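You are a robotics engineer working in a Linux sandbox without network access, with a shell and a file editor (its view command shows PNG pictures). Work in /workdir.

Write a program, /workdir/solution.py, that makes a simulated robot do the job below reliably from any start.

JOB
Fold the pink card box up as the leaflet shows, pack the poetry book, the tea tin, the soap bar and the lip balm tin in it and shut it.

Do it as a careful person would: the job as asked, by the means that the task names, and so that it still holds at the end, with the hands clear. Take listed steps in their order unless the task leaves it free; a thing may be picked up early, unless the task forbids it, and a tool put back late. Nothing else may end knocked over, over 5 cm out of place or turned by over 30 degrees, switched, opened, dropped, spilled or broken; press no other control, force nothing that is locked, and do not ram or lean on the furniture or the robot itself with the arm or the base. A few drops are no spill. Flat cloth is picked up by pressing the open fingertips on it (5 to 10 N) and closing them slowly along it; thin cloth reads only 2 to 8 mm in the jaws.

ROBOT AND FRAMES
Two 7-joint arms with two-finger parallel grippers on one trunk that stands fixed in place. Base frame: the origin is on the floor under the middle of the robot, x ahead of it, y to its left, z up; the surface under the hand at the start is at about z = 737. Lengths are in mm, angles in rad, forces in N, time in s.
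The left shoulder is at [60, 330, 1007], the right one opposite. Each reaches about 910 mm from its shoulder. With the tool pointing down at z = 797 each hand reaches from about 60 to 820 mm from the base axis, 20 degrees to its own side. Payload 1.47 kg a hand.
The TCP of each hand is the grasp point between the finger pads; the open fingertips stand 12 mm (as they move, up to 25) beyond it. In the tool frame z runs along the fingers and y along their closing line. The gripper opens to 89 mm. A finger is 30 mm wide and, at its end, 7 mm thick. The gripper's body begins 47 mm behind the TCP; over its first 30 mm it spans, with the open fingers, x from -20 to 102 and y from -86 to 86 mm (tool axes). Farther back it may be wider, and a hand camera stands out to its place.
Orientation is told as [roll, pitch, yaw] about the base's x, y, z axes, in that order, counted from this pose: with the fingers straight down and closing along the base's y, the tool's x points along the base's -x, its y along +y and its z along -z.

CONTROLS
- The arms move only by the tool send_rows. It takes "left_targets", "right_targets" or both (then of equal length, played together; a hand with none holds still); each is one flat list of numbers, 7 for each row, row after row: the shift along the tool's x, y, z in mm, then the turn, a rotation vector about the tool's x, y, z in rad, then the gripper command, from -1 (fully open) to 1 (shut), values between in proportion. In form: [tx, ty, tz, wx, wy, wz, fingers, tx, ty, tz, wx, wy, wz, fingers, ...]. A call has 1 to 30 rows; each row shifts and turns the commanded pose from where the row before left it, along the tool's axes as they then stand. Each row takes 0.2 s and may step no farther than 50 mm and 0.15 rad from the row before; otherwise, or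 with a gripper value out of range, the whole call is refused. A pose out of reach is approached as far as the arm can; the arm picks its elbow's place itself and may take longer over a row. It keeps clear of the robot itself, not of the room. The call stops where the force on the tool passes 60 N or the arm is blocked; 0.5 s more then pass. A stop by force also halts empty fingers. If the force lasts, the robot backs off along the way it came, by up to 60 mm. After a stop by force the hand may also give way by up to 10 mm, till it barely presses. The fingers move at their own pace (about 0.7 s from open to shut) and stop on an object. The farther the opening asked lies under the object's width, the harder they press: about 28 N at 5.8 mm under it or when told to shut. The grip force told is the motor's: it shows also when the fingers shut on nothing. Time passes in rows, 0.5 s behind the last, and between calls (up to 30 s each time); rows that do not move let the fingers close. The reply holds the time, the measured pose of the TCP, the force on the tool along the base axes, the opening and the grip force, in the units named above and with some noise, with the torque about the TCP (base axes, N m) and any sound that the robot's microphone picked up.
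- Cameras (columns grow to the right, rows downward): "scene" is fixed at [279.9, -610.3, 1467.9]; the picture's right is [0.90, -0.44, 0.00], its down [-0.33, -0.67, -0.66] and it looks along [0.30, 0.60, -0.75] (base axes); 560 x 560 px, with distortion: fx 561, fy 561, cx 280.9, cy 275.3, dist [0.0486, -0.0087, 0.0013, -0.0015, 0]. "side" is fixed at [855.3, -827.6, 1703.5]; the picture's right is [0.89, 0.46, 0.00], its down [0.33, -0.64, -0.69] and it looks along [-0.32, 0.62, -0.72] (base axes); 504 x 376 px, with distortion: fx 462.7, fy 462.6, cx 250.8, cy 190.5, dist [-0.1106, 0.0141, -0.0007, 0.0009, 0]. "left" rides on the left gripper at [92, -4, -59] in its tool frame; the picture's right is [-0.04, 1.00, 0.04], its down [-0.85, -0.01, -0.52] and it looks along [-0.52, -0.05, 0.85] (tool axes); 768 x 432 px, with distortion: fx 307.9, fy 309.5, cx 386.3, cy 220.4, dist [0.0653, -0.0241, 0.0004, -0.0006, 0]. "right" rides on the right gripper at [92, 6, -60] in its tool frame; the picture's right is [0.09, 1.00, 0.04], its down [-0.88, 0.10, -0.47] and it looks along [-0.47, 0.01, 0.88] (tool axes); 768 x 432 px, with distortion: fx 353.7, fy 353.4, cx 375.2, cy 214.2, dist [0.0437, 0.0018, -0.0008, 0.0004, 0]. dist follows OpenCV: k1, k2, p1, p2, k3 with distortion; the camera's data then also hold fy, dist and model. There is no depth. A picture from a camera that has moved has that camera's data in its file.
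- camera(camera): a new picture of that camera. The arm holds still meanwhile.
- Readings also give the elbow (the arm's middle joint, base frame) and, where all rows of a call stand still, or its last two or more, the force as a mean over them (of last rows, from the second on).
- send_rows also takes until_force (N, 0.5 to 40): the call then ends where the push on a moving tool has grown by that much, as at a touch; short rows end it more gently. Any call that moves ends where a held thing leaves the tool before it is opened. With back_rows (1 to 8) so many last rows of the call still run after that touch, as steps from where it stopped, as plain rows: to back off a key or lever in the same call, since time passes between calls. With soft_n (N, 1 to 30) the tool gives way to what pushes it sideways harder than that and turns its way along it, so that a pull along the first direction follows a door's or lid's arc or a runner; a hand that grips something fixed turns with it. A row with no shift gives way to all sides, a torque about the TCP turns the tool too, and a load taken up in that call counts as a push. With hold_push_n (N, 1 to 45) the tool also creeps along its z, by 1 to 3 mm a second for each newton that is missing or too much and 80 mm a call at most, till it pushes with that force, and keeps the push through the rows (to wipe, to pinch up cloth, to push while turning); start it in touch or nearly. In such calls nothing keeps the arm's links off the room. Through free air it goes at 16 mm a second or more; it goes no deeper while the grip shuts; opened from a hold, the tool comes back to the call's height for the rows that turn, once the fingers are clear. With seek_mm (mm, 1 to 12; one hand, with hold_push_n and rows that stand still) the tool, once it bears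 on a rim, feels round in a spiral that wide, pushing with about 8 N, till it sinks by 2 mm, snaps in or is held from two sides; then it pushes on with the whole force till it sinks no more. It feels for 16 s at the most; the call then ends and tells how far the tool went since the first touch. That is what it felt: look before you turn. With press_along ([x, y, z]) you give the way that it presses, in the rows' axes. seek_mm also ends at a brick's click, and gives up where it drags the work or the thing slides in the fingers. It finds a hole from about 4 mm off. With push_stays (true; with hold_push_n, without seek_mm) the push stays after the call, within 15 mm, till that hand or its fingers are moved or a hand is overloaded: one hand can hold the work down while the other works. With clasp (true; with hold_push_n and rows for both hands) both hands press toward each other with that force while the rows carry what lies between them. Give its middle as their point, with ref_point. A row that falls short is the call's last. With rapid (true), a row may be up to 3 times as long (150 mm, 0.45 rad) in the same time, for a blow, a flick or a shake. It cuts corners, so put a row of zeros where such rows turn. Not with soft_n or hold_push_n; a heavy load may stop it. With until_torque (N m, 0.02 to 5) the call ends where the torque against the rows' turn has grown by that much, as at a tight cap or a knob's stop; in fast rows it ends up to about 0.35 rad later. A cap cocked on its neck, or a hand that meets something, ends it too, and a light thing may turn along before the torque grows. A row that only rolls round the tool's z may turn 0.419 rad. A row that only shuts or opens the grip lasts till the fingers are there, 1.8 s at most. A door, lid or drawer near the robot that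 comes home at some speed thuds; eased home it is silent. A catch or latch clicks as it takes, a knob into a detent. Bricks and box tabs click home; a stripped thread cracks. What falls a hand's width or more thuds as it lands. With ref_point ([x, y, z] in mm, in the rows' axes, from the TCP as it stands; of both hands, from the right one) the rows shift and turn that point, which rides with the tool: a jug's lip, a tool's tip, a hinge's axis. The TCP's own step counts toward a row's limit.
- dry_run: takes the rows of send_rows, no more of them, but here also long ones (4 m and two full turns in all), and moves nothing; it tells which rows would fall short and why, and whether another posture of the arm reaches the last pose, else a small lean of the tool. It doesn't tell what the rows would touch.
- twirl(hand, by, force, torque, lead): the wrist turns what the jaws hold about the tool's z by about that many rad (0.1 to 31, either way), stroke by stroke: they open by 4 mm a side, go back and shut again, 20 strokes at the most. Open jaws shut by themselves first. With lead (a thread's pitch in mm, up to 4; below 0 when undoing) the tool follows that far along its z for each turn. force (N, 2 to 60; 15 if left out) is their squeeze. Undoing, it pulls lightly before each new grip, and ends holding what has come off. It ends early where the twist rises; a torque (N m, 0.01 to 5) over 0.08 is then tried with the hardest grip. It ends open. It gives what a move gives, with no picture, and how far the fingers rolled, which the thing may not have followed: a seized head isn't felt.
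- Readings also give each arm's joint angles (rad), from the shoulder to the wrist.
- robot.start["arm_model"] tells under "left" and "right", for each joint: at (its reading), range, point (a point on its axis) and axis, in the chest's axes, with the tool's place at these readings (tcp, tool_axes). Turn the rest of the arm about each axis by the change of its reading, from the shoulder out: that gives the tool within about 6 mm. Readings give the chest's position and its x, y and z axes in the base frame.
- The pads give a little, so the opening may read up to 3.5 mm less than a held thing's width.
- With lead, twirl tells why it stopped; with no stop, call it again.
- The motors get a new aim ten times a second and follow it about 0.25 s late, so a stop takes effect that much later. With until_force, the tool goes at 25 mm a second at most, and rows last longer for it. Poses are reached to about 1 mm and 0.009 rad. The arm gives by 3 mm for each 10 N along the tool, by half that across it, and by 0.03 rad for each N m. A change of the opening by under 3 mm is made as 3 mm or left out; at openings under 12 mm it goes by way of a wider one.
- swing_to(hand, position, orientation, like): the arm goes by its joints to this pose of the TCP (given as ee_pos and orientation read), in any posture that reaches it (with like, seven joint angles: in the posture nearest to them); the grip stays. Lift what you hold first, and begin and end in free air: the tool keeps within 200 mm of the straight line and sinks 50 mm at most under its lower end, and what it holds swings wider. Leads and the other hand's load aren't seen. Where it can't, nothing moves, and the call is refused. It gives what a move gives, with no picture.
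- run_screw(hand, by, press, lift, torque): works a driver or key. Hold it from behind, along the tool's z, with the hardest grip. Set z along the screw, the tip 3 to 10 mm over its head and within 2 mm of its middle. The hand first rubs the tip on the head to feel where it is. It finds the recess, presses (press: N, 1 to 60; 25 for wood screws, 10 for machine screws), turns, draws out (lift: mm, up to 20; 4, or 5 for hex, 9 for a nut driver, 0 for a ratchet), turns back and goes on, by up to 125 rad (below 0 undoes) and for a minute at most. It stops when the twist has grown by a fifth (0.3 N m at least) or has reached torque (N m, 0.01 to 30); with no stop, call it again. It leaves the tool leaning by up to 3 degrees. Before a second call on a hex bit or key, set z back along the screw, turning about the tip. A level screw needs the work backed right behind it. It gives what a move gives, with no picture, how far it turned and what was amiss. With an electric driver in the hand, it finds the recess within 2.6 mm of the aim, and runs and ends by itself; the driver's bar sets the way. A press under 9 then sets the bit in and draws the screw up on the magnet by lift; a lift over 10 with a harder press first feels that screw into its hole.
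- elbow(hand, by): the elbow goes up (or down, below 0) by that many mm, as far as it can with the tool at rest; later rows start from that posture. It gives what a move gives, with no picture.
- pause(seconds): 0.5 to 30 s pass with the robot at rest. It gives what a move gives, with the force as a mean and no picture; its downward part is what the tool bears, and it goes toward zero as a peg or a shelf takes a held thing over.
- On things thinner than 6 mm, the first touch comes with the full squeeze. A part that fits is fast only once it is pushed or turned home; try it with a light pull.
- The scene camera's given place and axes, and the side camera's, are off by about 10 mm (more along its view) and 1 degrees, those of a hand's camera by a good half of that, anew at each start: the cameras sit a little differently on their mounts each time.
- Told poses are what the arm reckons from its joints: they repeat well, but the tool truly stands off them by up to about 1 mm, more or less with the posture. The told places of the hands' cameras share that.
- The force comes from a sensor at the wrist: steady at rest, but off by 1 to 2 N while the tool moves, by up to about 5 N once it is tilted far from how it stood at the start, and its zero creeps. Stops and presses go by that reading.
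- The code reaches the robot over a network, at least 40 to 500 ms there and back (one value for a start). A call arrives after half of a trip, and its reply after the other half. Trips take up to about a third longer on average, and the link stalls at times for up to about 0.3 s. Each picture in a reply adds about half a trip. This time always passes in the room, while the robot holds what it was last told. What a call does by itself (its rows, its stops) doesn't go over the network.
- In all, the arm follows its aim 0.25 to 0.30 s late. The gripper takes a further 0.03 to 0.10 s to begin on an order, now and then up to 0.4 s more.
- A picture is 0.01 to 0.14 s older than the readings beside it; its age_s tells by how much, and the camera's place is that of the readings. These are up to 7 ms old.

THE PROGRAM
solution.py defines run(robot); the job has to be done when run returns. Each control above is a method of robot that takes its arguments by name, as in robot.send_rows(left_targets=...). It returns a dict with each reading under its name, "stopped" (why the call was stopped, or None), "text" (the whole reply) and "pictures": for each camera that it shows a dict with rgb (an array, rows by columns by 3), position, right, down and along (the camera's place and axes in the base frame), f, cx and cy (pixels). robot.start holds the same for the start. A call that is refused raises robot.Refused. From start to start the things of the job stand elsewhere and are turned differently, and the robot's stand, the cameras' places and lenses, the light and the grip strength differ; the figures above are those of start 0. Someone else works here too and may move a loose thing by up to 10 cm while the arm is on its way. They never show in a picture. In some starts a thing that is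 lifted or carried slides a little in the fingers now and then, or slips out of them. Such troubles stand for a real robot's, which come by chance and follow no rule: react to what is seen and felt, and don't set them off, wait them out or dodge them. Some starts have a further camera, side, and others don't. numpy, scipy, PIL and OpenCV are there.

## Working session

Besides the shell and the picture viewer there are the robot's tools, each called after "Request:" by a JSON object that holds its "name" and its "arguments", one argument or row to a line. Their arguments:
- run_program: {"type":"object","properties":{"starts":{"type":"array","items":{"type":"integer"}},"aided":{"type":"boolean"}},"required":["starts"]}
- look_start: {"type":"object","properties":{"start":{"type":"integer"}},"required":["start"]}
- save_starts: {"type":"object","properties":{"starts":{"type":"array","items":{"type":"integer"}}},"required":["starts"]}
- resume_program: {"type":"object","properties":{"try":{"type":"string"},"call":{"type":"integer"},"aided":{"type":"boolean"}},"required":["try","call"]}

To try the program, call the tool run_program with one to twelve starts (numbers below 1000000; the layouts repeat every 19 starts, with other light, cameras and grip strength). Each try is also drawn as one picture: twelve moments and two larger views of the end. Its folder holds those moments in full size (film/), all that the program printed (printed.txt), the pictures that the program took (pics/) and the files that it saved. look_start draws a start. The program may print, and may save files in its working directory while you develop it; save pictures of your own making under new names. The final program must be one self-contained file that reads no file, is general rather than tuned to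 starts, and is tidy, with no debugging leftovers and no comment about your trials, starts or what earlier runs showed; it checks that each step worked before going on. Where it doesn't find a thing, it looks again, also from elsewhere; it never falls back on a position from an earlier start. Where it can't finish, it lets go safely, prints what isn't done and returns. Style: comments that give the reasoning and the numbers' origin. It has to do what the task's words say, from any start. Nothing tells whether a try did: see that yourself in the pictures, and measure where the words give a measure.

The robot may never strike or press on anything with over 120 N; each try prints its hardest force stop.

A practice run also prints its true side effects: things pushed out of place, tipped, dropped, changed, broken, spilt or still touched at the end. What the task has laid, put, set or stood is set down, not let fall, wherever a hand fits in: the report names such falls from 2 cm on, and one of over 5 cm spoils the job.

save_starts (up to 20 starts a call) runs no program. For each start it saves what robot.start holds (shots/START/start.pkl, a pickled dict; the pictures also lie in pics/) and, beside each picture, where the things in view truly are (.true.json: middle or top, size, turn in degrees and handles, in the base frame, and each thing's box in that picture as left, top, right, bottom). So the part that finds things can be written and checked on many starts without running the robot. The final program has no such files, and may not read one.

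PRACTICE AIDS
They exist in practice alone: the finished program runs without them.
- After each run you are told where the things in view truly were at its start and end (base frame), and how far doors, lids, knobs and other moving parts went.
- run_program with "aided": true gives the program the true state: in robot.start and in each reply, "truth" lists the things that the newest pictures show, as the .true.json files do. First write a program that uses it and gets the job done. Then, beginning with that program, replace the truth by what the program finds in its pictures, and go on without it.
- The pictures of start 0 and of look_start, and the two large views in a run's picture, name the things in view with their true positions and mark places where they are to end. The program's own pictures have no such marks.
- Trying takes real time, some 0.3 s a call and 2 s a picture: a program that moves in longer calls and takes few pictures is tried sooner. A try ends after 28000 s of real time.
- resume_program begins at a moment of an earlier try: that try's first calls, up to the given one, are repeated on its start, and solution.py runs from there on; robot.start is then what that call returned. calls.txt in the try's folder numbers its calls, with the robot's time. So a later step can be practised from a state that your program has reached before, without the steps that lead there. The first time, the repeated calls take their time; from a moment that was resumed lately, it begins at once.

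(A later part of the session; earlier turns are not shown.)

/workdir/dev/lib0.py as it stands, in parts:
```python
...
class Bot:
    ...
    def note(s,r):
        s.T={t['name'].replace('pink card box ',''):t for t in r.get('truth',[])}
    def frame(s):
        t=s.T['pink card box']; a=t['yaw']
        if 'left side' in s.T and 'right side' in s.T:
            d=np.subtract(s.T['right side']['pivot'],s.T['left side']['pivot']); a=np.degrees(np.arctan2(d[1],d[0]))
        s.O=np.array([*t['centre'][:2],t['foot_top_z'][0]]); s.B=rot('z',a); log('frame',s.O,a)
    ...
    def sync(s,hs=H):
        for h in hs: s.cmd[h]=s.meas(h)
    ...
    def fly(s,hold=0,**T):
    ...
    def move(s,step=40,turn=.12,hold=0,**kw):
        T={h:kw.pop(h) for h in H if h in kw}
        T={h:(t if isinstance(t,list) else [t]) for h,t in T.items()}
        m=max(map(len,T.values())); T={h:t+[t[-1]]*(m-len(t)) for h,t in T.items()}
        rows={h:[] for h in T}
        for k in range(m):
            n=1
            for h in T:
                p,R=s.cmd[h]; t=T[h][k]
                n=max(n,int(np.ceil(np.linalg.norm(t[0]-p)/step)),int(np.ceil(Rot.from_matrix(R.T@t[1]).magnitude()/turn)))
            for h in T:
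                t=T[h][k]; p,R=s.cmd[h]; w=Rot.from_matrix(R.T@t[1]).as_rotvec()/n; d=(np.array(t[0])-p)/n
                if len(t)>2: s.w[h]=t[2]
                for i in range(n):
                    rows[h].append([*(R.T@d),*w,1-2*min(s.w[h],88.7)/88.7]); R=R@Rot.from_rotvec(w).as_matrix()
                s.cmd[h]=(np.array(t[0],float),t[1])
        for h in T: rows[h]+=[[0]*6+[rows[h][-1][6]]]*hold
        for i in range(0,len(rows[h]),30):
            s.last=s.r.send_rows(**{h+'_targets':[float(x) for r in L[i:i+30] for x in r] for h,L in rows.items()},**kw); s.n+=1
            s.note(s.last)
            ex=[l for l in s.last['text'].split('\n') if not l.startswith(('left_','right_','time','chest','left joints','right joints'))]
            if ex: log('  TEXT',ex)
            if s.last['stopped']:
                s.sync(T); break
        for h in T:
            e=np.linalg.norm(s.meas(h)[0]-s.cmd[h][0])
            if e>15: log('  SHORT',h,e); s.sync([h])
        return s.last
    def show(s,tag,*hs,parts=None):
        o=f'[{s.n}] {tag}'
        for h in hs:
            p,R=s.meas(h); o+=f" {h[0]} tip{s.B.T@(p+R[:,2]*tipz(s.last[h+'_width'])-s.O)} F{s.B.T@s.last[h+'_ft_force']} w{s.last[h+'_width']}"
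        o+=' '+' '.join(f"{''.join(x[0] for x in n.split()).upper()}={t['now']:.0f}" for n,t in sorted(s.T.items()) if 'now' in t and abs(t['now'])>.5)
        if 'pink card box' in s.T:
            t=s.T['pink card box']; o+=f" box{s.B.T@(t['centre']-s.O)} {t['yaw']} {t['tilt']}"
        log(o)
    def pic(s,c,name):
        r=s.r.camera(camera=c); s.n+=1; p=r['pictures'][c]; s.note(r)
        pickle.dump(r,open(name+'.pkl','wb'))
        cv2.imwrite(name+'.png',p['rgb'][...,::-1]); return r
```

Request:
{"name": "run_program", "arguments": {
  "starts": [9],
  "aided": true
}}

```text
start 9: the program ran to its end; ended at 150 s after 91 calls; force stops 11, the hardest at 242 N; side effects: none; picture: runs/011_start9/film.png
truly, at the start (base frame, mm): pink card box middle [478.0, 36.0, 751.0], turned -98.0 degrees; poetry book middle [620.0, -207.0, 757.0], turned -53.0 degrees; pink card box inside top [479.0, 36.0, 752.0], turned -98.0 degrees; tea tin middle [326.0, 286.0, 759.0], turned -152.0 degrees; soap bar middle [502.0, 250.0, 758.0], turned -95.0 degrees; lip balm tin middle [502.0, -308.0, 759.0], turned -51.0 degrees; pink card box left front ear middle [418.0, 173.0, 751.0], turned to -0.0 degrees (shut 90.0, open 0.0); pink card box left side middle [495.0, 163.0, 751.0], turned to 0.0 degrees (shut 90.0, open 0.0); pink card box right side middle [461.0, -91.0, 751.0], turned to 0.0 degrees (shut 90.0, open 0.0); pink card box right front ear middle [383.0, -81.0, 751.0], turned to -0.0 degrees (shut 90.0, open 0.0); pink card box right back ear middle [535.0, -101.0, 751.0], turned to 0.0 degrees (shut 90.0, open 0.0); pink card box wall top middle [378.0, 49.0, 751.0], turned to -0.0 degrees (shut 90.0, open 0.0); pink card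 box front wall middle [403.0, 46.0, 751.0], turned to -0.0 degrees (shut 90.0, open 0.0); pink card box left back ear middle [569.0, 152.0, 751.0], turned to 0.0 degrees (shut 90.0, open 0.0); pink card box inner wall middle [354.0, 53.0, 751.0], turned to -0.0 degrees (shut 90.0, open 0.0); pink card box right lid wing middle [609.0, -100.0, 751.0], turned to 0.0 degrees (shut 90.0, open 0.0)
truly, at the end (base frame, mm): pink card box middle [478.0, 36.0, 751.0], turned -98.0 degrees; poetry book middle [620.0, -207.0, 757.0], turned -53.0 degrees; pink card box inside top [479.0, 36.0, 752.0], turned -98.0 degrees; tea tin middle [333.0, 271.0, 759.0], turned -144.0 degrees; soap bar middle [502.0, 250.0, 758.0], turned -95.0 degrees; lip balm tin middle [502.0, -308.0, 759.0], turned -51.0 degrees; pink card box right side middle [461.0, -91.0, 751.0], turned to 0.0 degrees (shut 90.0, open 0.0); pink card box right front ear middle [383.0, -81.0, 751.0], turned to -0.0 degrees (shut 90.0, open 0.0); pink card box right back ear middle [535.0, -101.0, 751.0], turned to 0.0 degrees (shut 90.0, open 0.0); pink card box left front ear middle [418.0, 173.0, 751.0], turned to -0.0 degrees (shut 90.0, open 0.0); pink card box right lid wing middle [609.0, -100.0, 751.0], turned to 0.0 degrees (shut 90.0, open 0.0); pink card box front wall middle [403.0, 46.0, 751.0], turned to -0.0 degrees (shut 90.0, open 0.0); pink card box wall top middle [378.0, 49.0, 751.0], turned to -0.0 degrees (shut 90.0, open 0.0); pink card box back wall middle [553.0, 26.0, 751.0], turned to -0.0 degrees (shut 90.0, open 0.0); pink card box left side middle [495.0, 163.0, 751.0], turned to 0.0 degrees (shut 90.0, open 0.0); pink card box inner wall middle [354.0, 53.0, 751.0], turned to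 -0.0 degrees (shut 90.0, open 0.0)
truly, parts that move: pink card box left front ear turns from 90 (shut) to 0 (open) degrees: -0 at the start, -0 to -0 on the way, -0 at the end; pink card box left side turns from 90 (shut) to 0 (open) degrees: 0 at the start, 0 to 0 on the way, 0 at the end; pink card box right side turns from 90 (shut) to 0 (open) degrees: 0 at the start, 0 to 0 on the way, 0 at the end; pink card box right front ear turns from 90 (shut) to 0 (open) degrees: -0 at the start, -0 to -0 on the way, -0 at the end; pink card box right back ear turns from 90 (shut) to 0 (open) degrees: 0 at the start, 0 to 0 on the way, 0 at the end; pink card box wall top turns from 90 (shut) to 0 (open) degrees: -0 at the start, -0 to -0 on the way, -0 at the end; pink card box front wall turns from 90 (shut) to 0 (open) degrees: -0 at the start, -0 to -0 on the way, -0 at the end; pink card box left back ear turns from 90 (shut) to 0 (open) degrees: 0 at the start, 0 to 0 on the way, 0 at the end
```

```bash
cd /workdir; cat $(ls -d runs/* | tail -1)/log.txt | grep -v TEXT
cat > dev/steps.py <<'E'
def sc(a): return np.sin(np.radians(a)),np.cos(np.radians(a))
def touch(th,L,phi,d=7):
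    s,c=sc(th); C=np.array([L*c+1.5*s,1.5+L*s-1.5*c])
    return C-d*np.array(sc(phi)) if th<90-phi else C-d*np.array([c,s])
def wait(b,t): b.last=b.r.pause(seconds=t); b.note(b.last); b.n+=1
def refr(b):
    z=b.O[2]; b.frame(); b.O[2]=z
def side(b,k):
    P=b.P; wk,ho=('right','left') if k>0 else ('left','right')
    W=60; phi=8
    F=lambda s,h: P([k*(106.5+s),0,h],90,(k*phi,0),W,(k,0))
    Ho=lambda h: P([-k*55,0,h],90,(-k*3,0))
    b.fly(**{ho:Ho(80),wk:F(48,80)})
    b.move(**{ho:Ho(10),wk:F(48,10)})
    b.move(**{ho:Ho(-8),wk:F(48,-2)},step=3,hold=2); refr(b)
    b.move(**{wk:F(35.5,-2)},step=3,hold=2); b.show('in',wk)
    b.move(**{wk:[F(36*sc(a)[1],1.5+39*sc(a)[0]) for a in (7,15,22,30,40,50)]},step=3); b.show('up',wk)
    phi=15
    b.move(**{wk:[F(46,30),F(46,4)]},step=8); b.show('rel',wk)
    b.move(**{wk:[F(*touch(a,43,phi,9)) for a in (20,30,45,60,75,90,105,118,129)]},step=5); wait(b,8); b.show('over',wk)
    b.move(**{wk:[F(*touch(a,43,phi,9)) for a in (110,90,70)]+[F(20,60)]},step=8); b.show('rel',wk)
    E=lambda s,v,h: P([k*(106.5+s),v,h],90)
    for e in (-1,1):
        b.move(**{wk:[E(32,e*85,60),E(32,e*85,24)]},step=15)
        b.move(**{wk:[E(0,e*88,24),E(-22,e*78,24),E(-28,e*62,24),E(-24,e*48,24)]},step=6); wait(b,6); b.show('ear',wk)
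        b.move(**{wk:[E(-28,e*62,24),E(-26,e*84,30),E(-26,e*84,70)]},step=10); b.show('rel',wk)
    b.move(**{ho:Ho(80)}); refr(b); b.show('free')
def front(b,k=1):
    P=b.P; wk,ho=('right','left') if k>0 else ('left','right')
    W=60; phi=8; cam=90-90*k
    F=lambda s,h: P([k*22,-54.2-s,h],cam,(0,-phi),W,(0,-1))
    Ho=lambda h: P([-k*62,15,h],90,(-k*3,0))
    b.fly(**{ho:Ho(80),wk:F(98,80)})
    b.move(**{ho:Ho(10),wk:F(98,10)})
    b.move(**{ho:Ho(-8),wk:F(98,-2)},step=3,hold=2); refr(b)
    b.move(**{wk:F(84,-2)},step=3,hold=2); b.show('in',wk)
    for a in (7,15,22,30,40,50):
        r=84.5-min(a,25)*.06
        b.move(**{wk:F(r*sc(a)[1],1.5+(r+3)*sc(a)[0])},step=3); b.show(a,wk)
    phi=15
    b.move(**{wk:[F(80,70),F(98,30),F(98,4)]},step=10); b.show('rel',wk)
    for A in ((10,20,30,45),(60,),(75,),(90,)):
        b.move(**{wk:[F(*touch(a,91,phi,10)) for a in A]},step=6); b.show(A,wk)
        if A[-1] in(45,90): b.pic(ho,f'f{A[-1]}')
E
cat > dev/e1.py <<'E'
def run(robot):
    b=Bot(robot); b.frame(); b.O[2]=731.6
    b.fly(left=b.P([-150,0,250]),right=b.P([150,0,250]))
    for c in ('left','right','scene','side'): b.pic(c,c)
    side(b,1); side(b,-1); front(b)
E
cat dev/lib0.py dev/steps.py dev/e1.py > solution.py
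```

```text
180 0
2 301.7 0.36486757270881753 [-0.1, -0.2, 0.1]
4 311.5 0.2648675727087948 [0.1, -0.5, 2.4]
7 318.7 0.16486757270888575 [-0.1, 0.2, 0.2]
10 324.5 0.16486757270888575 [-0.2, 0.1, 0.8]
  SHORT left 21.316799412571328
20 330.4 0.16486757270888575 [-1.3, -0.8, 5.5]
30 333.8 0.2648675727087948 [-0.1, 0.0, 1.6]
38 337.3 0.2648675727087948 [-0.2, -0.1, 1.3]
45 341.8 0.2648675727087948 [0.0, -0.1, 0.4]
55 346.9 -0.33513242729111425 [-0.7, 0.7, 1.3]
270 0
2 354.1 -1.1351324272911825 [-0.3, 1.5, 0.1]
4 354.2 -4.435132427291137 [-0.3, 1.8, -0.2]
7 354.5 -6.6351324272911825 [-0.4, 1.1, 0.0]
10 354.1 -10.135132427291182 [-0.4, 1.2, 0.1]
20 354.3 -20.135132427291182 [-0.4, 0.6, 0.4]
30 354.5 -30.135132427291182 [0.0, 0.8, 0.5]
38 354.3 -37.63513242729118 [-0.3, 0.5, -0.2]
45 354.1 -45.03513242729116 [0.0, 0.6, -0.3]
55 354.2 -55.43513242729114 [-0.1, 0.7, 0.4]
180 60
2 377.8 -2.1516331692533868 [-0.4, 0.1, 0.1]
4 376.9 -3.8516331692533186 [-0.6, 1.6, 0.2]
7 377.5 -7.2516331692534095 [-0.1, 1.2, 0.3]
10 383.1 -9.25163316925341 [-0.2, 1.8, -0.1]
20 383.3 -20.35163316925332 [0.0, 1.4, 0.0]
30 383.7 -29.651633169253387 [-0.2, 1.4, 0.0]
38 383.5 -38.35163316925332 [-0.3, 1.1, -0.2]
45 388.5 -45.45163316925334 [0.2, 1.1, 0.5]
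55 400.3 -59.65163316925339 [-6.5, 8.4, 19.8]
```

Request:
{"name": "run_program", "arguments": {
  "starts": [14],
  "aided": true
}}

```text
start 14: the program ran to its end; ended at 159 s after 58 calls; force stops 1, the hardest at 60 N; side effects: reader box is still touched; picture: runs/012_start14/film.png
truly, at the start (base frame, mm): pink card box middle [434.0, 17.0, 733.0], turned -95.0 degrees; poetry book middle [488.0, -271.0, 740.0], turned -93.0 degrees; pink card box inside top [435.0, 17.0, 735.0], turned -95.0 degrees; tea tin middle [659.0, 208.0, 740.0], turned 95.0 degrees; soap bar middle [429.0, 266.0, 740.0], turned -145.0 degrees; lip balm tin middle [322.0, -209.0, 740.0], turned -20.0 degrees; pink card box right back ear middle [497.0, -117.0, 733.0], turned to 0.0 degrees (shut 90.0, open 0.0); pink card box right lid wing middle [571.0, -113.0, 733.0], turned to 0.0 degrees (shut 90.0, open 0.0); small bulb middle [466.0, -440.0, 756.0], turned -142.0 degrees; pink card box right side middle [422.0, -110.0, 733.0], turned to 0.0 degrees (shut 90.0, open 0.0); pink card box left side middle [445.0, 145.0, 733.0], turned to 0.0 degrees (shut 90.0, open 0.0); pink card box left back ear middle [520.0, 138.0, 733.0], turned to 0.0 degrees (shut 90.0, open 0.0); pink card box left front ear middle [368.0, 152.0, 733.0], turned to -0.0 degrees (shut 90.0, open 0.0); battery middle [493.0, -475.0, 749.0], turned -142.0 degrees; pink card box right front ear middle [345.0, -103.0, 733.0], turned to -0.0 degrees (shut 90.0, open 0.0); pink card box left lid wing middle [592.0, 121.0, 733.0], turned to 0.0 degrees (shut 90.0, open 0.0)
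truly, at the end (base frame, mm): pink card box middle [444.0, 80.0, 733.0], turned -97.0 degrees; pink card box inside top [446.0, 80.0, 735.0], turned -97.0 degrees; tea tin middle [662.0, 209.0, 740.0], turned 97.0 degrees; soap bar middle [419.0, 279.0, 740.0], turned -148.0 degrees; lip balm tin middle [322.0, -209.0, 740.0], turned -20.0 degrees; pink card box left side middle [460.0, 208.0, 733.0], turned to 0.0 degrees (shut 90.0, open 0.0); pink card box back wall middle [519.0, 71.0, 733.0], turned to 0.0 degrees (shut 90.0, open 0.0); pink card box left back ear middle [534.0, 198.0, 734.0], turned to 1.2 degrees (shut 90.0, open 0.0); pink card box front wall middle [369.0, 89.0, 733.0], turned to 0.3 degrees (shut 90.0, open 0.0); pink card box wall top middle [344.0, 92.0, 733.0], turned to 0.4 degrees (shut 90.0, open 0.0); pink card box left front ear middle [382.0, 217.0, 734.0], turned to 1.1 degrees (shut 90.0, open 0.0); pink card box inner wall middle [320.0, 95.0, 734.0], turned to 0.5 degrees (shut 90.0, open 0.0); pink card box right front ear middle [354.0, -23.0, 754.0], turned to 9.3 degrees (shut 90.0, open 0.0); pink card box right side middle [430.0, -36.0, 752.0], turned to 60.8 degrees (shut 90.0, open 0.0); pink card box left lid wing middle [606.0, 179.0, 733.0], turned to 0.2 degrees (shut 90.0, open 0.0); pink card box lid middle [589.0, 63.0, 733.0], turned to -0.0 degrees (shut 90.0, open 0.0)
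truly, parts that move: pink card box right back ear turns from 90 (shut) to 0 (open) degrees: 0 at the start, -0.8 to 11.8 on the way, 1.4 at the end; pink card box right lid wing turns from 90 (shut) to 0 (open) degrees: 0 at the start, 0 to 0.1 on the way, 0.1 at the end; pink card box right side turns from 90 (shut) to 0 (open) degrees: 0 at the start, 0 to 125.6 on the way, 60.8 at the end; pink card box left side turns from 90 (shut) to 0 (open) degrees: 0 at the start, 0 to 0 on the way, 0 at the end; pink card box left back ear turns from 90 (shut) to 0 (open) degrees: 0 at the start, 0 to 1.7 on the way, 1.2 at the end; pink card box left front ear turns from 90 (shut) to 0 (open) degrees: -0 at the start, -0 to 1.2 on the way, 1.1 at the end; pink card box right front ear turns from 90 (shut) to 0 (open) degrees: -0 at the start, -0 to 25.1 on the way, 9.3 at the end; pink card box left lid wing turns from 90 (shut) to 0 (open) degrees: 0 at the start, 0 to 0.2 on the way, 0.2 at the end
```

```bash
cd /workdir; cat $(ls -d runs/* | tail -1)/log.txt | sed 's/ box.*//'
```

```text
frame [434.  17. 732.] -95.097399737979
frame [436.  15. 732.] -95.12131651077861
[9] in r tip[118.5   0.1   4.3] F[10.2 -4.2 12.6] w62.8 
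[10] up r tip[104.8   0.6  34.7] F[ 7.7 -0.2  3.2] w61.6 RS=45
[11] rel r tip[124.    0.4  10.4] F[-0.2  0.4  0.1] w60.0 RS=18
[13] over r tip[57.9  0.2 37.4] F[1.4 0.7 2.3] w60.4 RS=126
[14] rel r tip[97.6 -0.2 67.5] F[ 0.3  0.3 -0.2] w60.0 RS=74
[17] ear r tip[ 88.7 -51.7  23.1] F[13.1 -8.6  8. ] w0.0 BW=2 FW=-6 IW=2 LBE=2 RFE=25 RS=106 WT=4
[18] rel r tip[ 81.4 -83.4  69.9] F[ 0.2 -0.7  0. ] w0.0 IW=1 LBE=1 RFE=11 RS=74
[21] ear r tip[92.9 57.1 26.1] F[13.9 11.3  2.4] w0.0 BW=-1 IW=1 LBE=1 RBE=11 RS=104
  TEXT ['stops so far: 1, the hardest at 60 N', 'stopped in row 4 (left hand): the force on the tool passed its limit at 60 N (the readings are from after the stop); the commanded pose is now the measured one']
[22] rel r tip[85.4 64.5 25.4] F[0.2 0.2 0.3] w0.0 IW=1 LBE=1 LFE=1 RBE=2 RS=86
  TEXT ['stops so far: 1, the hardest at 60 N']
frame [441.  60. 732.] -95.38931175997341
[23] free IW=1 RBE=2 RFE=7 RS=76
  TEXT ['stops so far: 1, the hardest at 60 N']
  TEXT ['stops so far: 1, the hardest at 60 N']
  TEXT ['stops so far: 1, the hardest at 60 N']
frame [440.  84. 732.] -97.02473212310673
  TEXT ['stops so far: 1, the hardest at 60 N']
[27] in l tip[-117.6    3.9   15.1] F[ 0.5 -0.4 -0.2] w60.0 LBE=1 LFE=1 RBE=1 RFE=7 RS=74
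  TEXT ['stops so far: 1, the hardest at 60 N']
[28] up l tip[-105.8    3.4   47.8] F[ 0.3 -0.5 -0.2] w60.0 LBE=1 LFE=1 RBE=1 RFE=7 RS=74
  TEXT ['stops so far: 1, the hardest at 60 N']
  SHORT left 16.18011906365063
[29] rel l tip[-130.     4.6   26.1] F[-0.8 -1.   3.9] w60.4 LBE=1 LFE=1 RBE=1 RFE=7 RS=74
  TEXT ['stops so far: 1, the hardest at 60 N']
[31] over l tip[-57.3  -1.6  35.5] F[-0.  -0.7 -0.5] w60.0 LBE=1 LFE=1 RBE=1 RFE=7 RS=74
  TEXT ['stops so far: 1, the hardest at 60 N']
[32] rel l tip[-97.2  -1.7  66.5] F[ 0.3 -0.7 -0.1] w60.0 LBE=1 LFE=1 RBE=1 RFE=7 RS=74
  TEXT ['stops so far: 1, the hardest at 60 N']
  TEXT ['stops so far: 1, the hardest at 60 N']
[35] ear l tip[-82.6 -49.1  22.3] F[ 0.  -0.4  0.2] w0.0 IW=1 LBE=1 LFE=1 RBE=1 RFE=7 RS=74
  TEXT ['stops so far: 1, the hardest at 60 N']
[36] rel l tip[-80.6 -85.1  69.1] F[ 0.3 -0.3 -0.1] w0.0 IW=1 LFE=1 RBE=1 RFE=7 RS=74
  TEXT ['stops so far: 1, the hardest at 60 N']
  TEXT ['stops so far: 1, the hardest at 60 N']
[39] ear l tip[-81.7  47.2  23.1] F[0.2 0.  0. ] w0.0 LBE=1 RBE=1 RFE=7 RS=74
  TEXT ['stops so far: 1, the hardest at 60 N']
[40] rel l tip[-79.9  83.2  69.1] F[ 0.2  0.  -0.1] w0.0 LBE=1 RBE=1 RFE=7 RS=74
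  TEXT ['stops so far: 1, the hardest at 60 N']
frame [437.  83. 732.] -97.2920589645827
[41] free LBE=1 RBE=1 RFE=7 RS=74
  TEXT ['stops so far: 1, the hardest at 60 N']
  TEXT ['stops so far: 1, the hardest at 60 N']
  TEXT ['stops so far: 1, the hardest at 60 N']
frame [441.  81. 732.] -98.0
  TEXT ['stops so far: 1, the hardest at 60 N']
[45] in r tip[  21.5 -113.1    4.8] F[ 0.5 -6.5  6.1] w61.6 IW=1 LBE=1 LFE=1 RFE=7 RS=74
  TEXT ['stops so far: 1, the hardest at 60 N']
[46] 7 r tip[  23.2 -110.2   14.7] F[ 0.2 -3.7 -1.5] w60.8 FW=4 IW=3 LBE=1 LFE=1 RFE=8 WT=4
  TEXT ['stops so far: 1, the hardest at 60 N']
[47] 15 r tip[  23.3 -105.1   28.2] F[-0.1 -0.2 -0.6] w60.0 LBE=1 LFE=1 RFE=9
  TEXT ['stops so far: 1, the hardest at 60 N']
[48] 22 r tip[  22.6 -101.7   38.4] F[-0.3  0.2 -0.5] w60.0 LBE=1 LFE=1 RFE=9
  TEXT ['stops so far: 1, the hardest at 60 N']
[49] 30 r tip[ 22.5 -96.   48.3] F[-0.   0.2 -0.6] w60.0 LBE=1 LFE=1 RFE=9
  TEXT ['stops so far: 1, the hardest at 60 N']
[50] 40 r tip[ 22.5 -88.2  61.1] F[-0.4 -0.2 -0.9] w60.0 LBE=1 LFE=1 RFE=9 RS=61
  TEXT ['stops so far: 1, the hardest at 60 N']
[51] 50 r tip[ 22.4 -80.   69.4] F[-0.2 -0.1 -0.7] w60.0 LBE=1 LFE=1 RFE=9 RS=61
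  TEXT ['stops so far: 1, the hardest at 60 N']
[52] rel r tip[  22.6 -124.6    9.7] F[-0.1 -0.1 -0.4] w60.0 LBE=1 LFE=1 RFE=9
  TEXT ['stops so far: 1, the hardest at 60 N']
[53] (10, 20, 30, 45) r tip[ 22.9 -89.6  60.9] F[-0.3 -0.1 -0.7] w60.0 LBE=1 LFE=1 RFE=9
  TEXT ['stops so far: 1, the hardest at 60 N']
[55] (60,) r tip[ 22.9 -70.6  75.6] F[-0.2 -0.  -1. ] w60.0 LBE=1 LFE=1 RFE=9 RS=61
  TEXT ['right hand out of reach, approached as far as the arm can: row 4 (row 4: the arm would meet the other arm; short by 6.0 mm and 0.0 rad)', 'stops so far: 1, the hardest at 60 N']
[56] (75,) r tip[ 22.7 -57.1  82.2] F[ 0.  -0.2 -1.1] w60.0 LBE=1 LFE=1 RFE=9 RS=61
  TEXT ['right hand out of reach, approached as far as the arm can: row 1 (row 1: the arm would meet the other arm; short by 5.0 mm and 0.0 rad)', 'stops so far: 1, the hardest at 60 N']
  SHORT right 31.56330827047962
[57] (90,) r tip[ 22.8 -57.2  82. ] F[-0.2 -0.1 -1. ] w60.0 LBE=1 LFE=1 RFE=9 RS=61
```

```bash
cd /workdir
python3 - <<'E'
s=open('/workdir/dev/steps.py').read()
i=s.index("    E=lambda s,v,h"); 
s=s[:i]+'''    ears(b,k)
def ears(b,k):
    P=b.P; wk,ho=('right','left') if k>0 else ('left','right')
    E=lambda s,v,h: P([k*(106.5+s),v,h],90,(k*18,0))
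    for e,r in ((-1,44),(1,39)):
        A=lambda a,h=12: E(3-r*sc(a)[0]+(7 if a<=90 else 0),e*(51+15+r*sc(a)[1]),h)
        b.move(**{wk:[E(40,e*(66+r),65),E(24,e*(66+r),12)]},step=15)
        b.move(**{wk:[A(a) for a in (0,20,40)]},step=6); b.show('ear',wk)
        b.move(**{wk:[A(a) for a in (60,80,100,115,125)]},step=6); wait(b,6); b.show('ear',wk)
        b.move(**{wk:[A(105),A(80,20),A(70,65)]},step=10); b.show('rel',wk)
    b.move(**{ho:P([-k*55,0,80],90,(-k*3,0))}); refr(b); b.show('free')
def press(b,h,d,N,T,**kw):
    R=b.cmd[h][1]
    b.move(**{h:T},hold_push_n=N,press_along=list(R.T@b.B@np.array(d,float)),**kw); b.sync([h])
def front(b,k=1):
    P=b.P; wk,ho=('right','left') if k>0 else ('left','right')
    W=60; phi=8; cam=90-90*k; U=22
    F=lambda s,h: P([k*U,-54.2-s,h],cam,(0,-phi),W,(0,-1))
    Ho=lambda h: P([-k*55,15,h],90,(-k*5,18))
    b.fly(**{ho:Ho(80),wk:F(98,80)})
    b.move(**{ho:Ho(15),wk:F(98,10)})
    b.move(**{ho:Ho(-5),wk:F(98,-2)},step=3,hold=2); refr(b); b.show('hold',*H)
    r=82
    b.move(**{wk:F(r,-2)},step=3,hold=2); b.show('in',wk)
    for a in (3,7,12,18,25,32,40,50):
        s,c=sc(a)
        b.move(**{wk:F(r*c,1.5+(r+3)*s)},step=3,hold=2); b.show(f'{a} {r:.1f}',wk)
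        f=b.B.T@b.last[wk+'_ft_force']; r+=np.clip(-f[1]*c+f[2]*s-9,-3,3)
    phi=15
    b.move(**{wk:[F(80,70),F(100,30)]},step=10); U=55
    b.move(**{wk:[F(100,4)]},step=10); b.show('rel',wk)
    for A in ((10,20,30,45),(60,),(75,),(90,)):
        b.move(**{wk:[F(*touch(a,91,phi,10)) for a in A]},step=6); b.show(A,wk)
    b.pic('side','s'); b.pic(wk,'w'); b.pic(ho,'h')
'''
open('/workdir/dev/steps.py','w').write(s)
s=open('/workdir/dev/lib0.py').read()
s=s.replace("'left joints','right joints'","'left joints','right joints','stops so far'").replace("abs(t['now'])>.5","abs(t['now'])>2.5")
open('/workdir/dev/lib0.py','w').write(s)
E
cat > dev/e1.py <<'E'
def run(robot):
    b=Bot(robot); b.O[2]=731.6
    b.pic('side','side'); refr(b)
    ears(b,1); side(b,-1); front(b)
E
cat dev/lib0.py dev/steps.py dev/e1.py > solution.py
```

```text
(no output)
```

Request:
{"name": "resume_program", "arguments": {
  "try": "runs/012_start14",
  "call": 14,
  "aided": true
}}

```text
start 14: the program ran to its end; ended at 175 s after 53 calls; force stops 0; side effects: reader box is still touched; picture: runs/013_start14/film.png
truly, at the start (base frame, mm): pink card box middle [434.0, 17.0, 733.0], turned -95.0 degrees; poetry book middle [488.0, -271.0, 740.0], turned -93.0 degrees; pink card box inside top [435.0, 17.0, 735.0], turned -95.0 degrees; tea tin middle [659.0, 208.0, 740.0], turned 95.0 degrees; soap bar middle [429.0, 266.0, 740.0], turned -145.0 degrees; lip balm tin middle [322.0, -209.0, 740.0], turned -20.0 degrees; pink card box right back ear middle [497.0, -117.0, 733.0], turned to 0.0 degrees (shut 90.0, open 0.0); pink card box right lid wing middle [571.0, -113.0, 733.0], turned to 0.0 degrees (shut 90.0, open 0.0); small bulb middle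 [466.0, -440.0, 756.0], turned -142.0 degrees; pink card box right side middle [422.0, -110.0, 733.0], turned to 0.0 degrees (shut 90.0, open 0.0); pink card box left side middle [445.0, 145.0, 733.0], turned to 0.0 degrees (shut 90.0, open 0.0); pink card box left back ear middle [520.0, 138.0, 733.0], turned to 0.0 degrees (shut 90.0, open 0.0); pink card box left front ear middle [368.0, 152.0, 733.0], turned to -0.0 degrees (shut 90.0, open 0.0); battery middle [493.0, -475.0, 749.0], turned -142.0 degrees; pink card box right front ear middle [345.0, -103.0, 733.0], turned to -0.0 degrees (shut 90.0, open 0.0); pink card box left lid wing middle [592.0, 121.0, 733.0], turned to 0.0 degrees (shut 90.0, open 0.0)
truly, at the end (base frame, mm): pink card box middle [444.0, 15.0, 733.0], turned -96.0 degrees; poetry book middle [488.0, -271.0, 740.0], turned -93.0 degrees; pink card box inside top [446.0, 15.0, 735.0], turned -96.0 degrees; tea tin middle [659.0, 208.0, 740.0], turned 95.0 degrees; soap bar middle [429.0, 266.0, 740.0], turned -145.0 degrees; lip balm tin middle [322.0, -209.0, 740.0], turned -20.0 degrees; pink card box left side middle [456.0, 143.0, 733.0], turned to 0.0 degrees (shut 90.0, open 0.0); pink card box back wall middle [519.0, 8.0, 733.0], turned to 0.0 degrees (shut 90.0, open 0.0); pink card box left back ear middle [531.0, 135.0, 733.0], turned to 0.0 degrees (shut 90.0, open 0.0); pink card box right front ear middle [379.0, -71.0, 764.0], turned to 77.4 degrees (shut 90.0, open 0.0); pink card box front wall middle [369.0, 22.0, 733.0], turned to 0.0 degrees (shut 90.0, open 0.0); pink card box right side middle [433.0, -100.0, 753.0], turned to 64.0 degrees (shut 90.0, open 0.0); pink card box left front ear middle [379.0, 150.0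, 733.0], turned to 0.0 degrees (shut 90.0, open 0.0); pink card box right back ear middle [491.0, -84.0, 763.0], turned to 77.9 degrees (shut 90.0, open 0.0); pink card box wall top middle [344.0, 25.0, 733.0], turned to -0.0 degrees (shut 90.0, open 0.0); pink card box lid middle [590.0, 1.0, 733.0], turned to -0.0 degrees (shut 90.0, open 0.0)
truly, parts that move: pink card box right back ear turns from 90 (shut) to 0 (open) degrees: 0 at the start, 0 to 133.9 on the way, 77.9 at the end; pink card box right lid wing turns from 90 (shut) to 0 (open) degrees: 0 at the start, 0 to 0 on the way, 0 at the end; pink card box right side turns from 90 (shut) to 0 (open) degrees: 0 at the start, 0 to 125.6 on the way, 64 at the end; pink card box left side turns from 90 (shut) to 0 (open) degrees: 0 at the start, 0 to 0 on the way, 0 at the end; pink card box left back ear turns from 90 (shut) to 0 (open) degrees: 0 at the start, 0 to 0 on the way, 0 at the end; pink card box left front ear turns from 90 (shut) to 0 (open) degrees: -0 at the start, -0 to -0 on the way, 0 at the end; pink card box right front ear turns from 90 (shut) to 0 (open) degrees: -0 at the start, -0 to 134.3 on the way, 77.4 at the end; pink card box left lid wing turns from 90 (shut) to 0 (open) degrees: 0 at the start, 0 to 0 on the way, 0 at the end
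```

```bash
cd /workdir; cat $(ls -d runs/* | tail -1)/log.txt | sed 's/ box.*//'
```

```text
frame [437.  15. 732.] -95.12131651077861
[3] ear r tip[  88.5 -100.3   12.4] F[ 0.8  0.1 -0.2] w0.0 RFE=39 RS=79
[5] ear r tip[ 73.8 -41.4  12.2] F[ 0.2 -0.2  0.2] w0.0 RFE=133 RS=73
[6] rel r tip[ 75.2 -81.   65.9] F[0.6 0.3 0.1] w0.0 RFE=78 RS=68
[8] ear r tip[91.3 95.8 13.1] F[ 1.2  0.8 -0.1] w0.0 RBE=40 RS=81
[10] ear r tip[77.1 43.7 12.5] F[-0.3  0.4 -0.2] w0.0 RBE=134 RFE=78 RS=72
[11] rel r tip[79.3 78.7 65.4] F[ 0.5 -0.2 -0.8] w0.0 RBE=78 RS=64
frame [434.  16. 732.] -95.097399737979
[12] free RBE=78 RS=64
frame [436.  17. 732.] -95.12131651077861
[16] in l tip[-114.    -2.8   -4.8] F[-1.  -1.9 10.3] w64.3 RBE=78 RFE=78 RS=64
  TEXT ['stopped in row 5 (left hand): the held thing left the tool; the commanded pose is now the measured one']
[17] up l tip[-113.5   -4.     3.9] F[ 0.5 -0.3  1.9] w60.8 RBE=78 RFE=78 RS=64
[18] rel l tip[-123.6   -0.6   10.9] F[ 0.3 -0.7 -0.5] w60.4 RBE=78 RFE=78 RS=64
[20] over l tip[-57.5  -0.4  36.3] F[-0.  -0.7 -0.4] w60.0 RBE=78 RFE=78 RS=64
[21] rel l tip[-97.8  -0.8  66.9] F[ 0.1 -0.6 -0.6] w60.0 RBE=78 RFE=78 RS=64
[23] ear l tip[-88.6 -99.6  11.8] F[-0.  -0.7 -0.5] w0.0 RBE=78 RFE=78 RS=64
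[25] ear l tip[-73.9 -41.   11.9] F[ 0.2 -0.9 -0.6] w0.0 RBE=78 RFE=78 RS=64
[26] rel l tip[-74.6 -81.   64.7] F[-0.  -0.6 -0.6] w0.0 RBE=78 RFE=78 RS=64
[28] ear l tip[-91.5  95.7  12.9] F[-0.2 -0.5 -0.6] w0.0 RBE=78 RFE=78 RS=64
[30] ear l tip[-77.6  43.7  12.6] F[ 0.2 -0.7 -0.6] w0.0 RBE=78 RFE=78 RS=64
[31] rel l tip[-79.9  78.9  65.2] F[ 0.1 -0.6 -0.6] w0.0 RBE=78 RFE=78 RS=64
frame [438.  18. 732.] -95.38931175997341
[32] free RBE=78 RFE=78 RS=64
frame [443.  16. 732.] -95.0
[35] hold l tip[-54.3  14.8   7.3] F[-1.8 -5.3 24.4] w0.0 r tip[  19.1 -125.6   12.8] F[-0.1  0.3 -0.3] w60.0 RFE=78
[36] in r tip[  21.1 -104.1   12.5] F[-0.2 -0.1 -0.7] w60.0 RFE=78 RS=64
[37] 3 82.0 r tip[  21.2 -104.5   20.3] F[-0.4 -0.4 -0.5] w60.0 RFE=78
[38] 7 79.0 r tip[  21.  -100.8   25.5] F[-0.2  0.1 -1.1] w60.0 RFE=78 RS=64
[39] 12 76.0 r tip[ 21.3 -96.9  32.4] F[-0.1 -0.1 -0.6] w60.0 RFE=78 RS=64
[40] 18 73.0 r tip[ 21.  -91.9  39.5] F[-0.2 -0.3 -0.5] w60.0 RFE=78 RS=64
[41] 25 70.0 r tip[ 21.1 -86.   46.5] F[-0.5 -0.3 -0.9] w60.0 RFE=77 RS=64
[42] 32 67.0 r tip[ 21.2 -79.4  52.9] F[ 0.  -0.2 -0.6] w60.0 RFE=77 RS=64
[43] 40 64.0 r tip[ 21.3 -72.4  58.7] F[-0.1 -0.  -0.9] w60.0 RFE=77 RS=64
[44] 50 61.0 r tip[ 21.4 -62.   64.3] F[ 0.2 -0.1 -0.9] w60.0 RFE=77 RS=64
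[46] rel r tip[  54.9 -123.2   21.9] F[-0.2 -0.2 -1.2] w60.0 RFE=77
[47] (10, 20, 30, 45) r tip[ 54.1 -85.2  73.2] F[-0.2 -0.1 -1. ] w60.0 RFE=77 RS=64
[48] (60,) r tip[ 54.4 -67.4  88.3] F[-0.4 -0.3 -1. ] w60.0 RFE=77 RS=64
[49] (75,) r tip[ 54.2 -45.3  97.7] F[ 0.  -0.3 -0.7] w60.0 RFE=77 RS=64
[50] (90,) r tip[ 53.8 -24.2 100.5] F[-0.2 -0.4 -0.9] w60.0 RBE=78 RFE=77 RS=64
```

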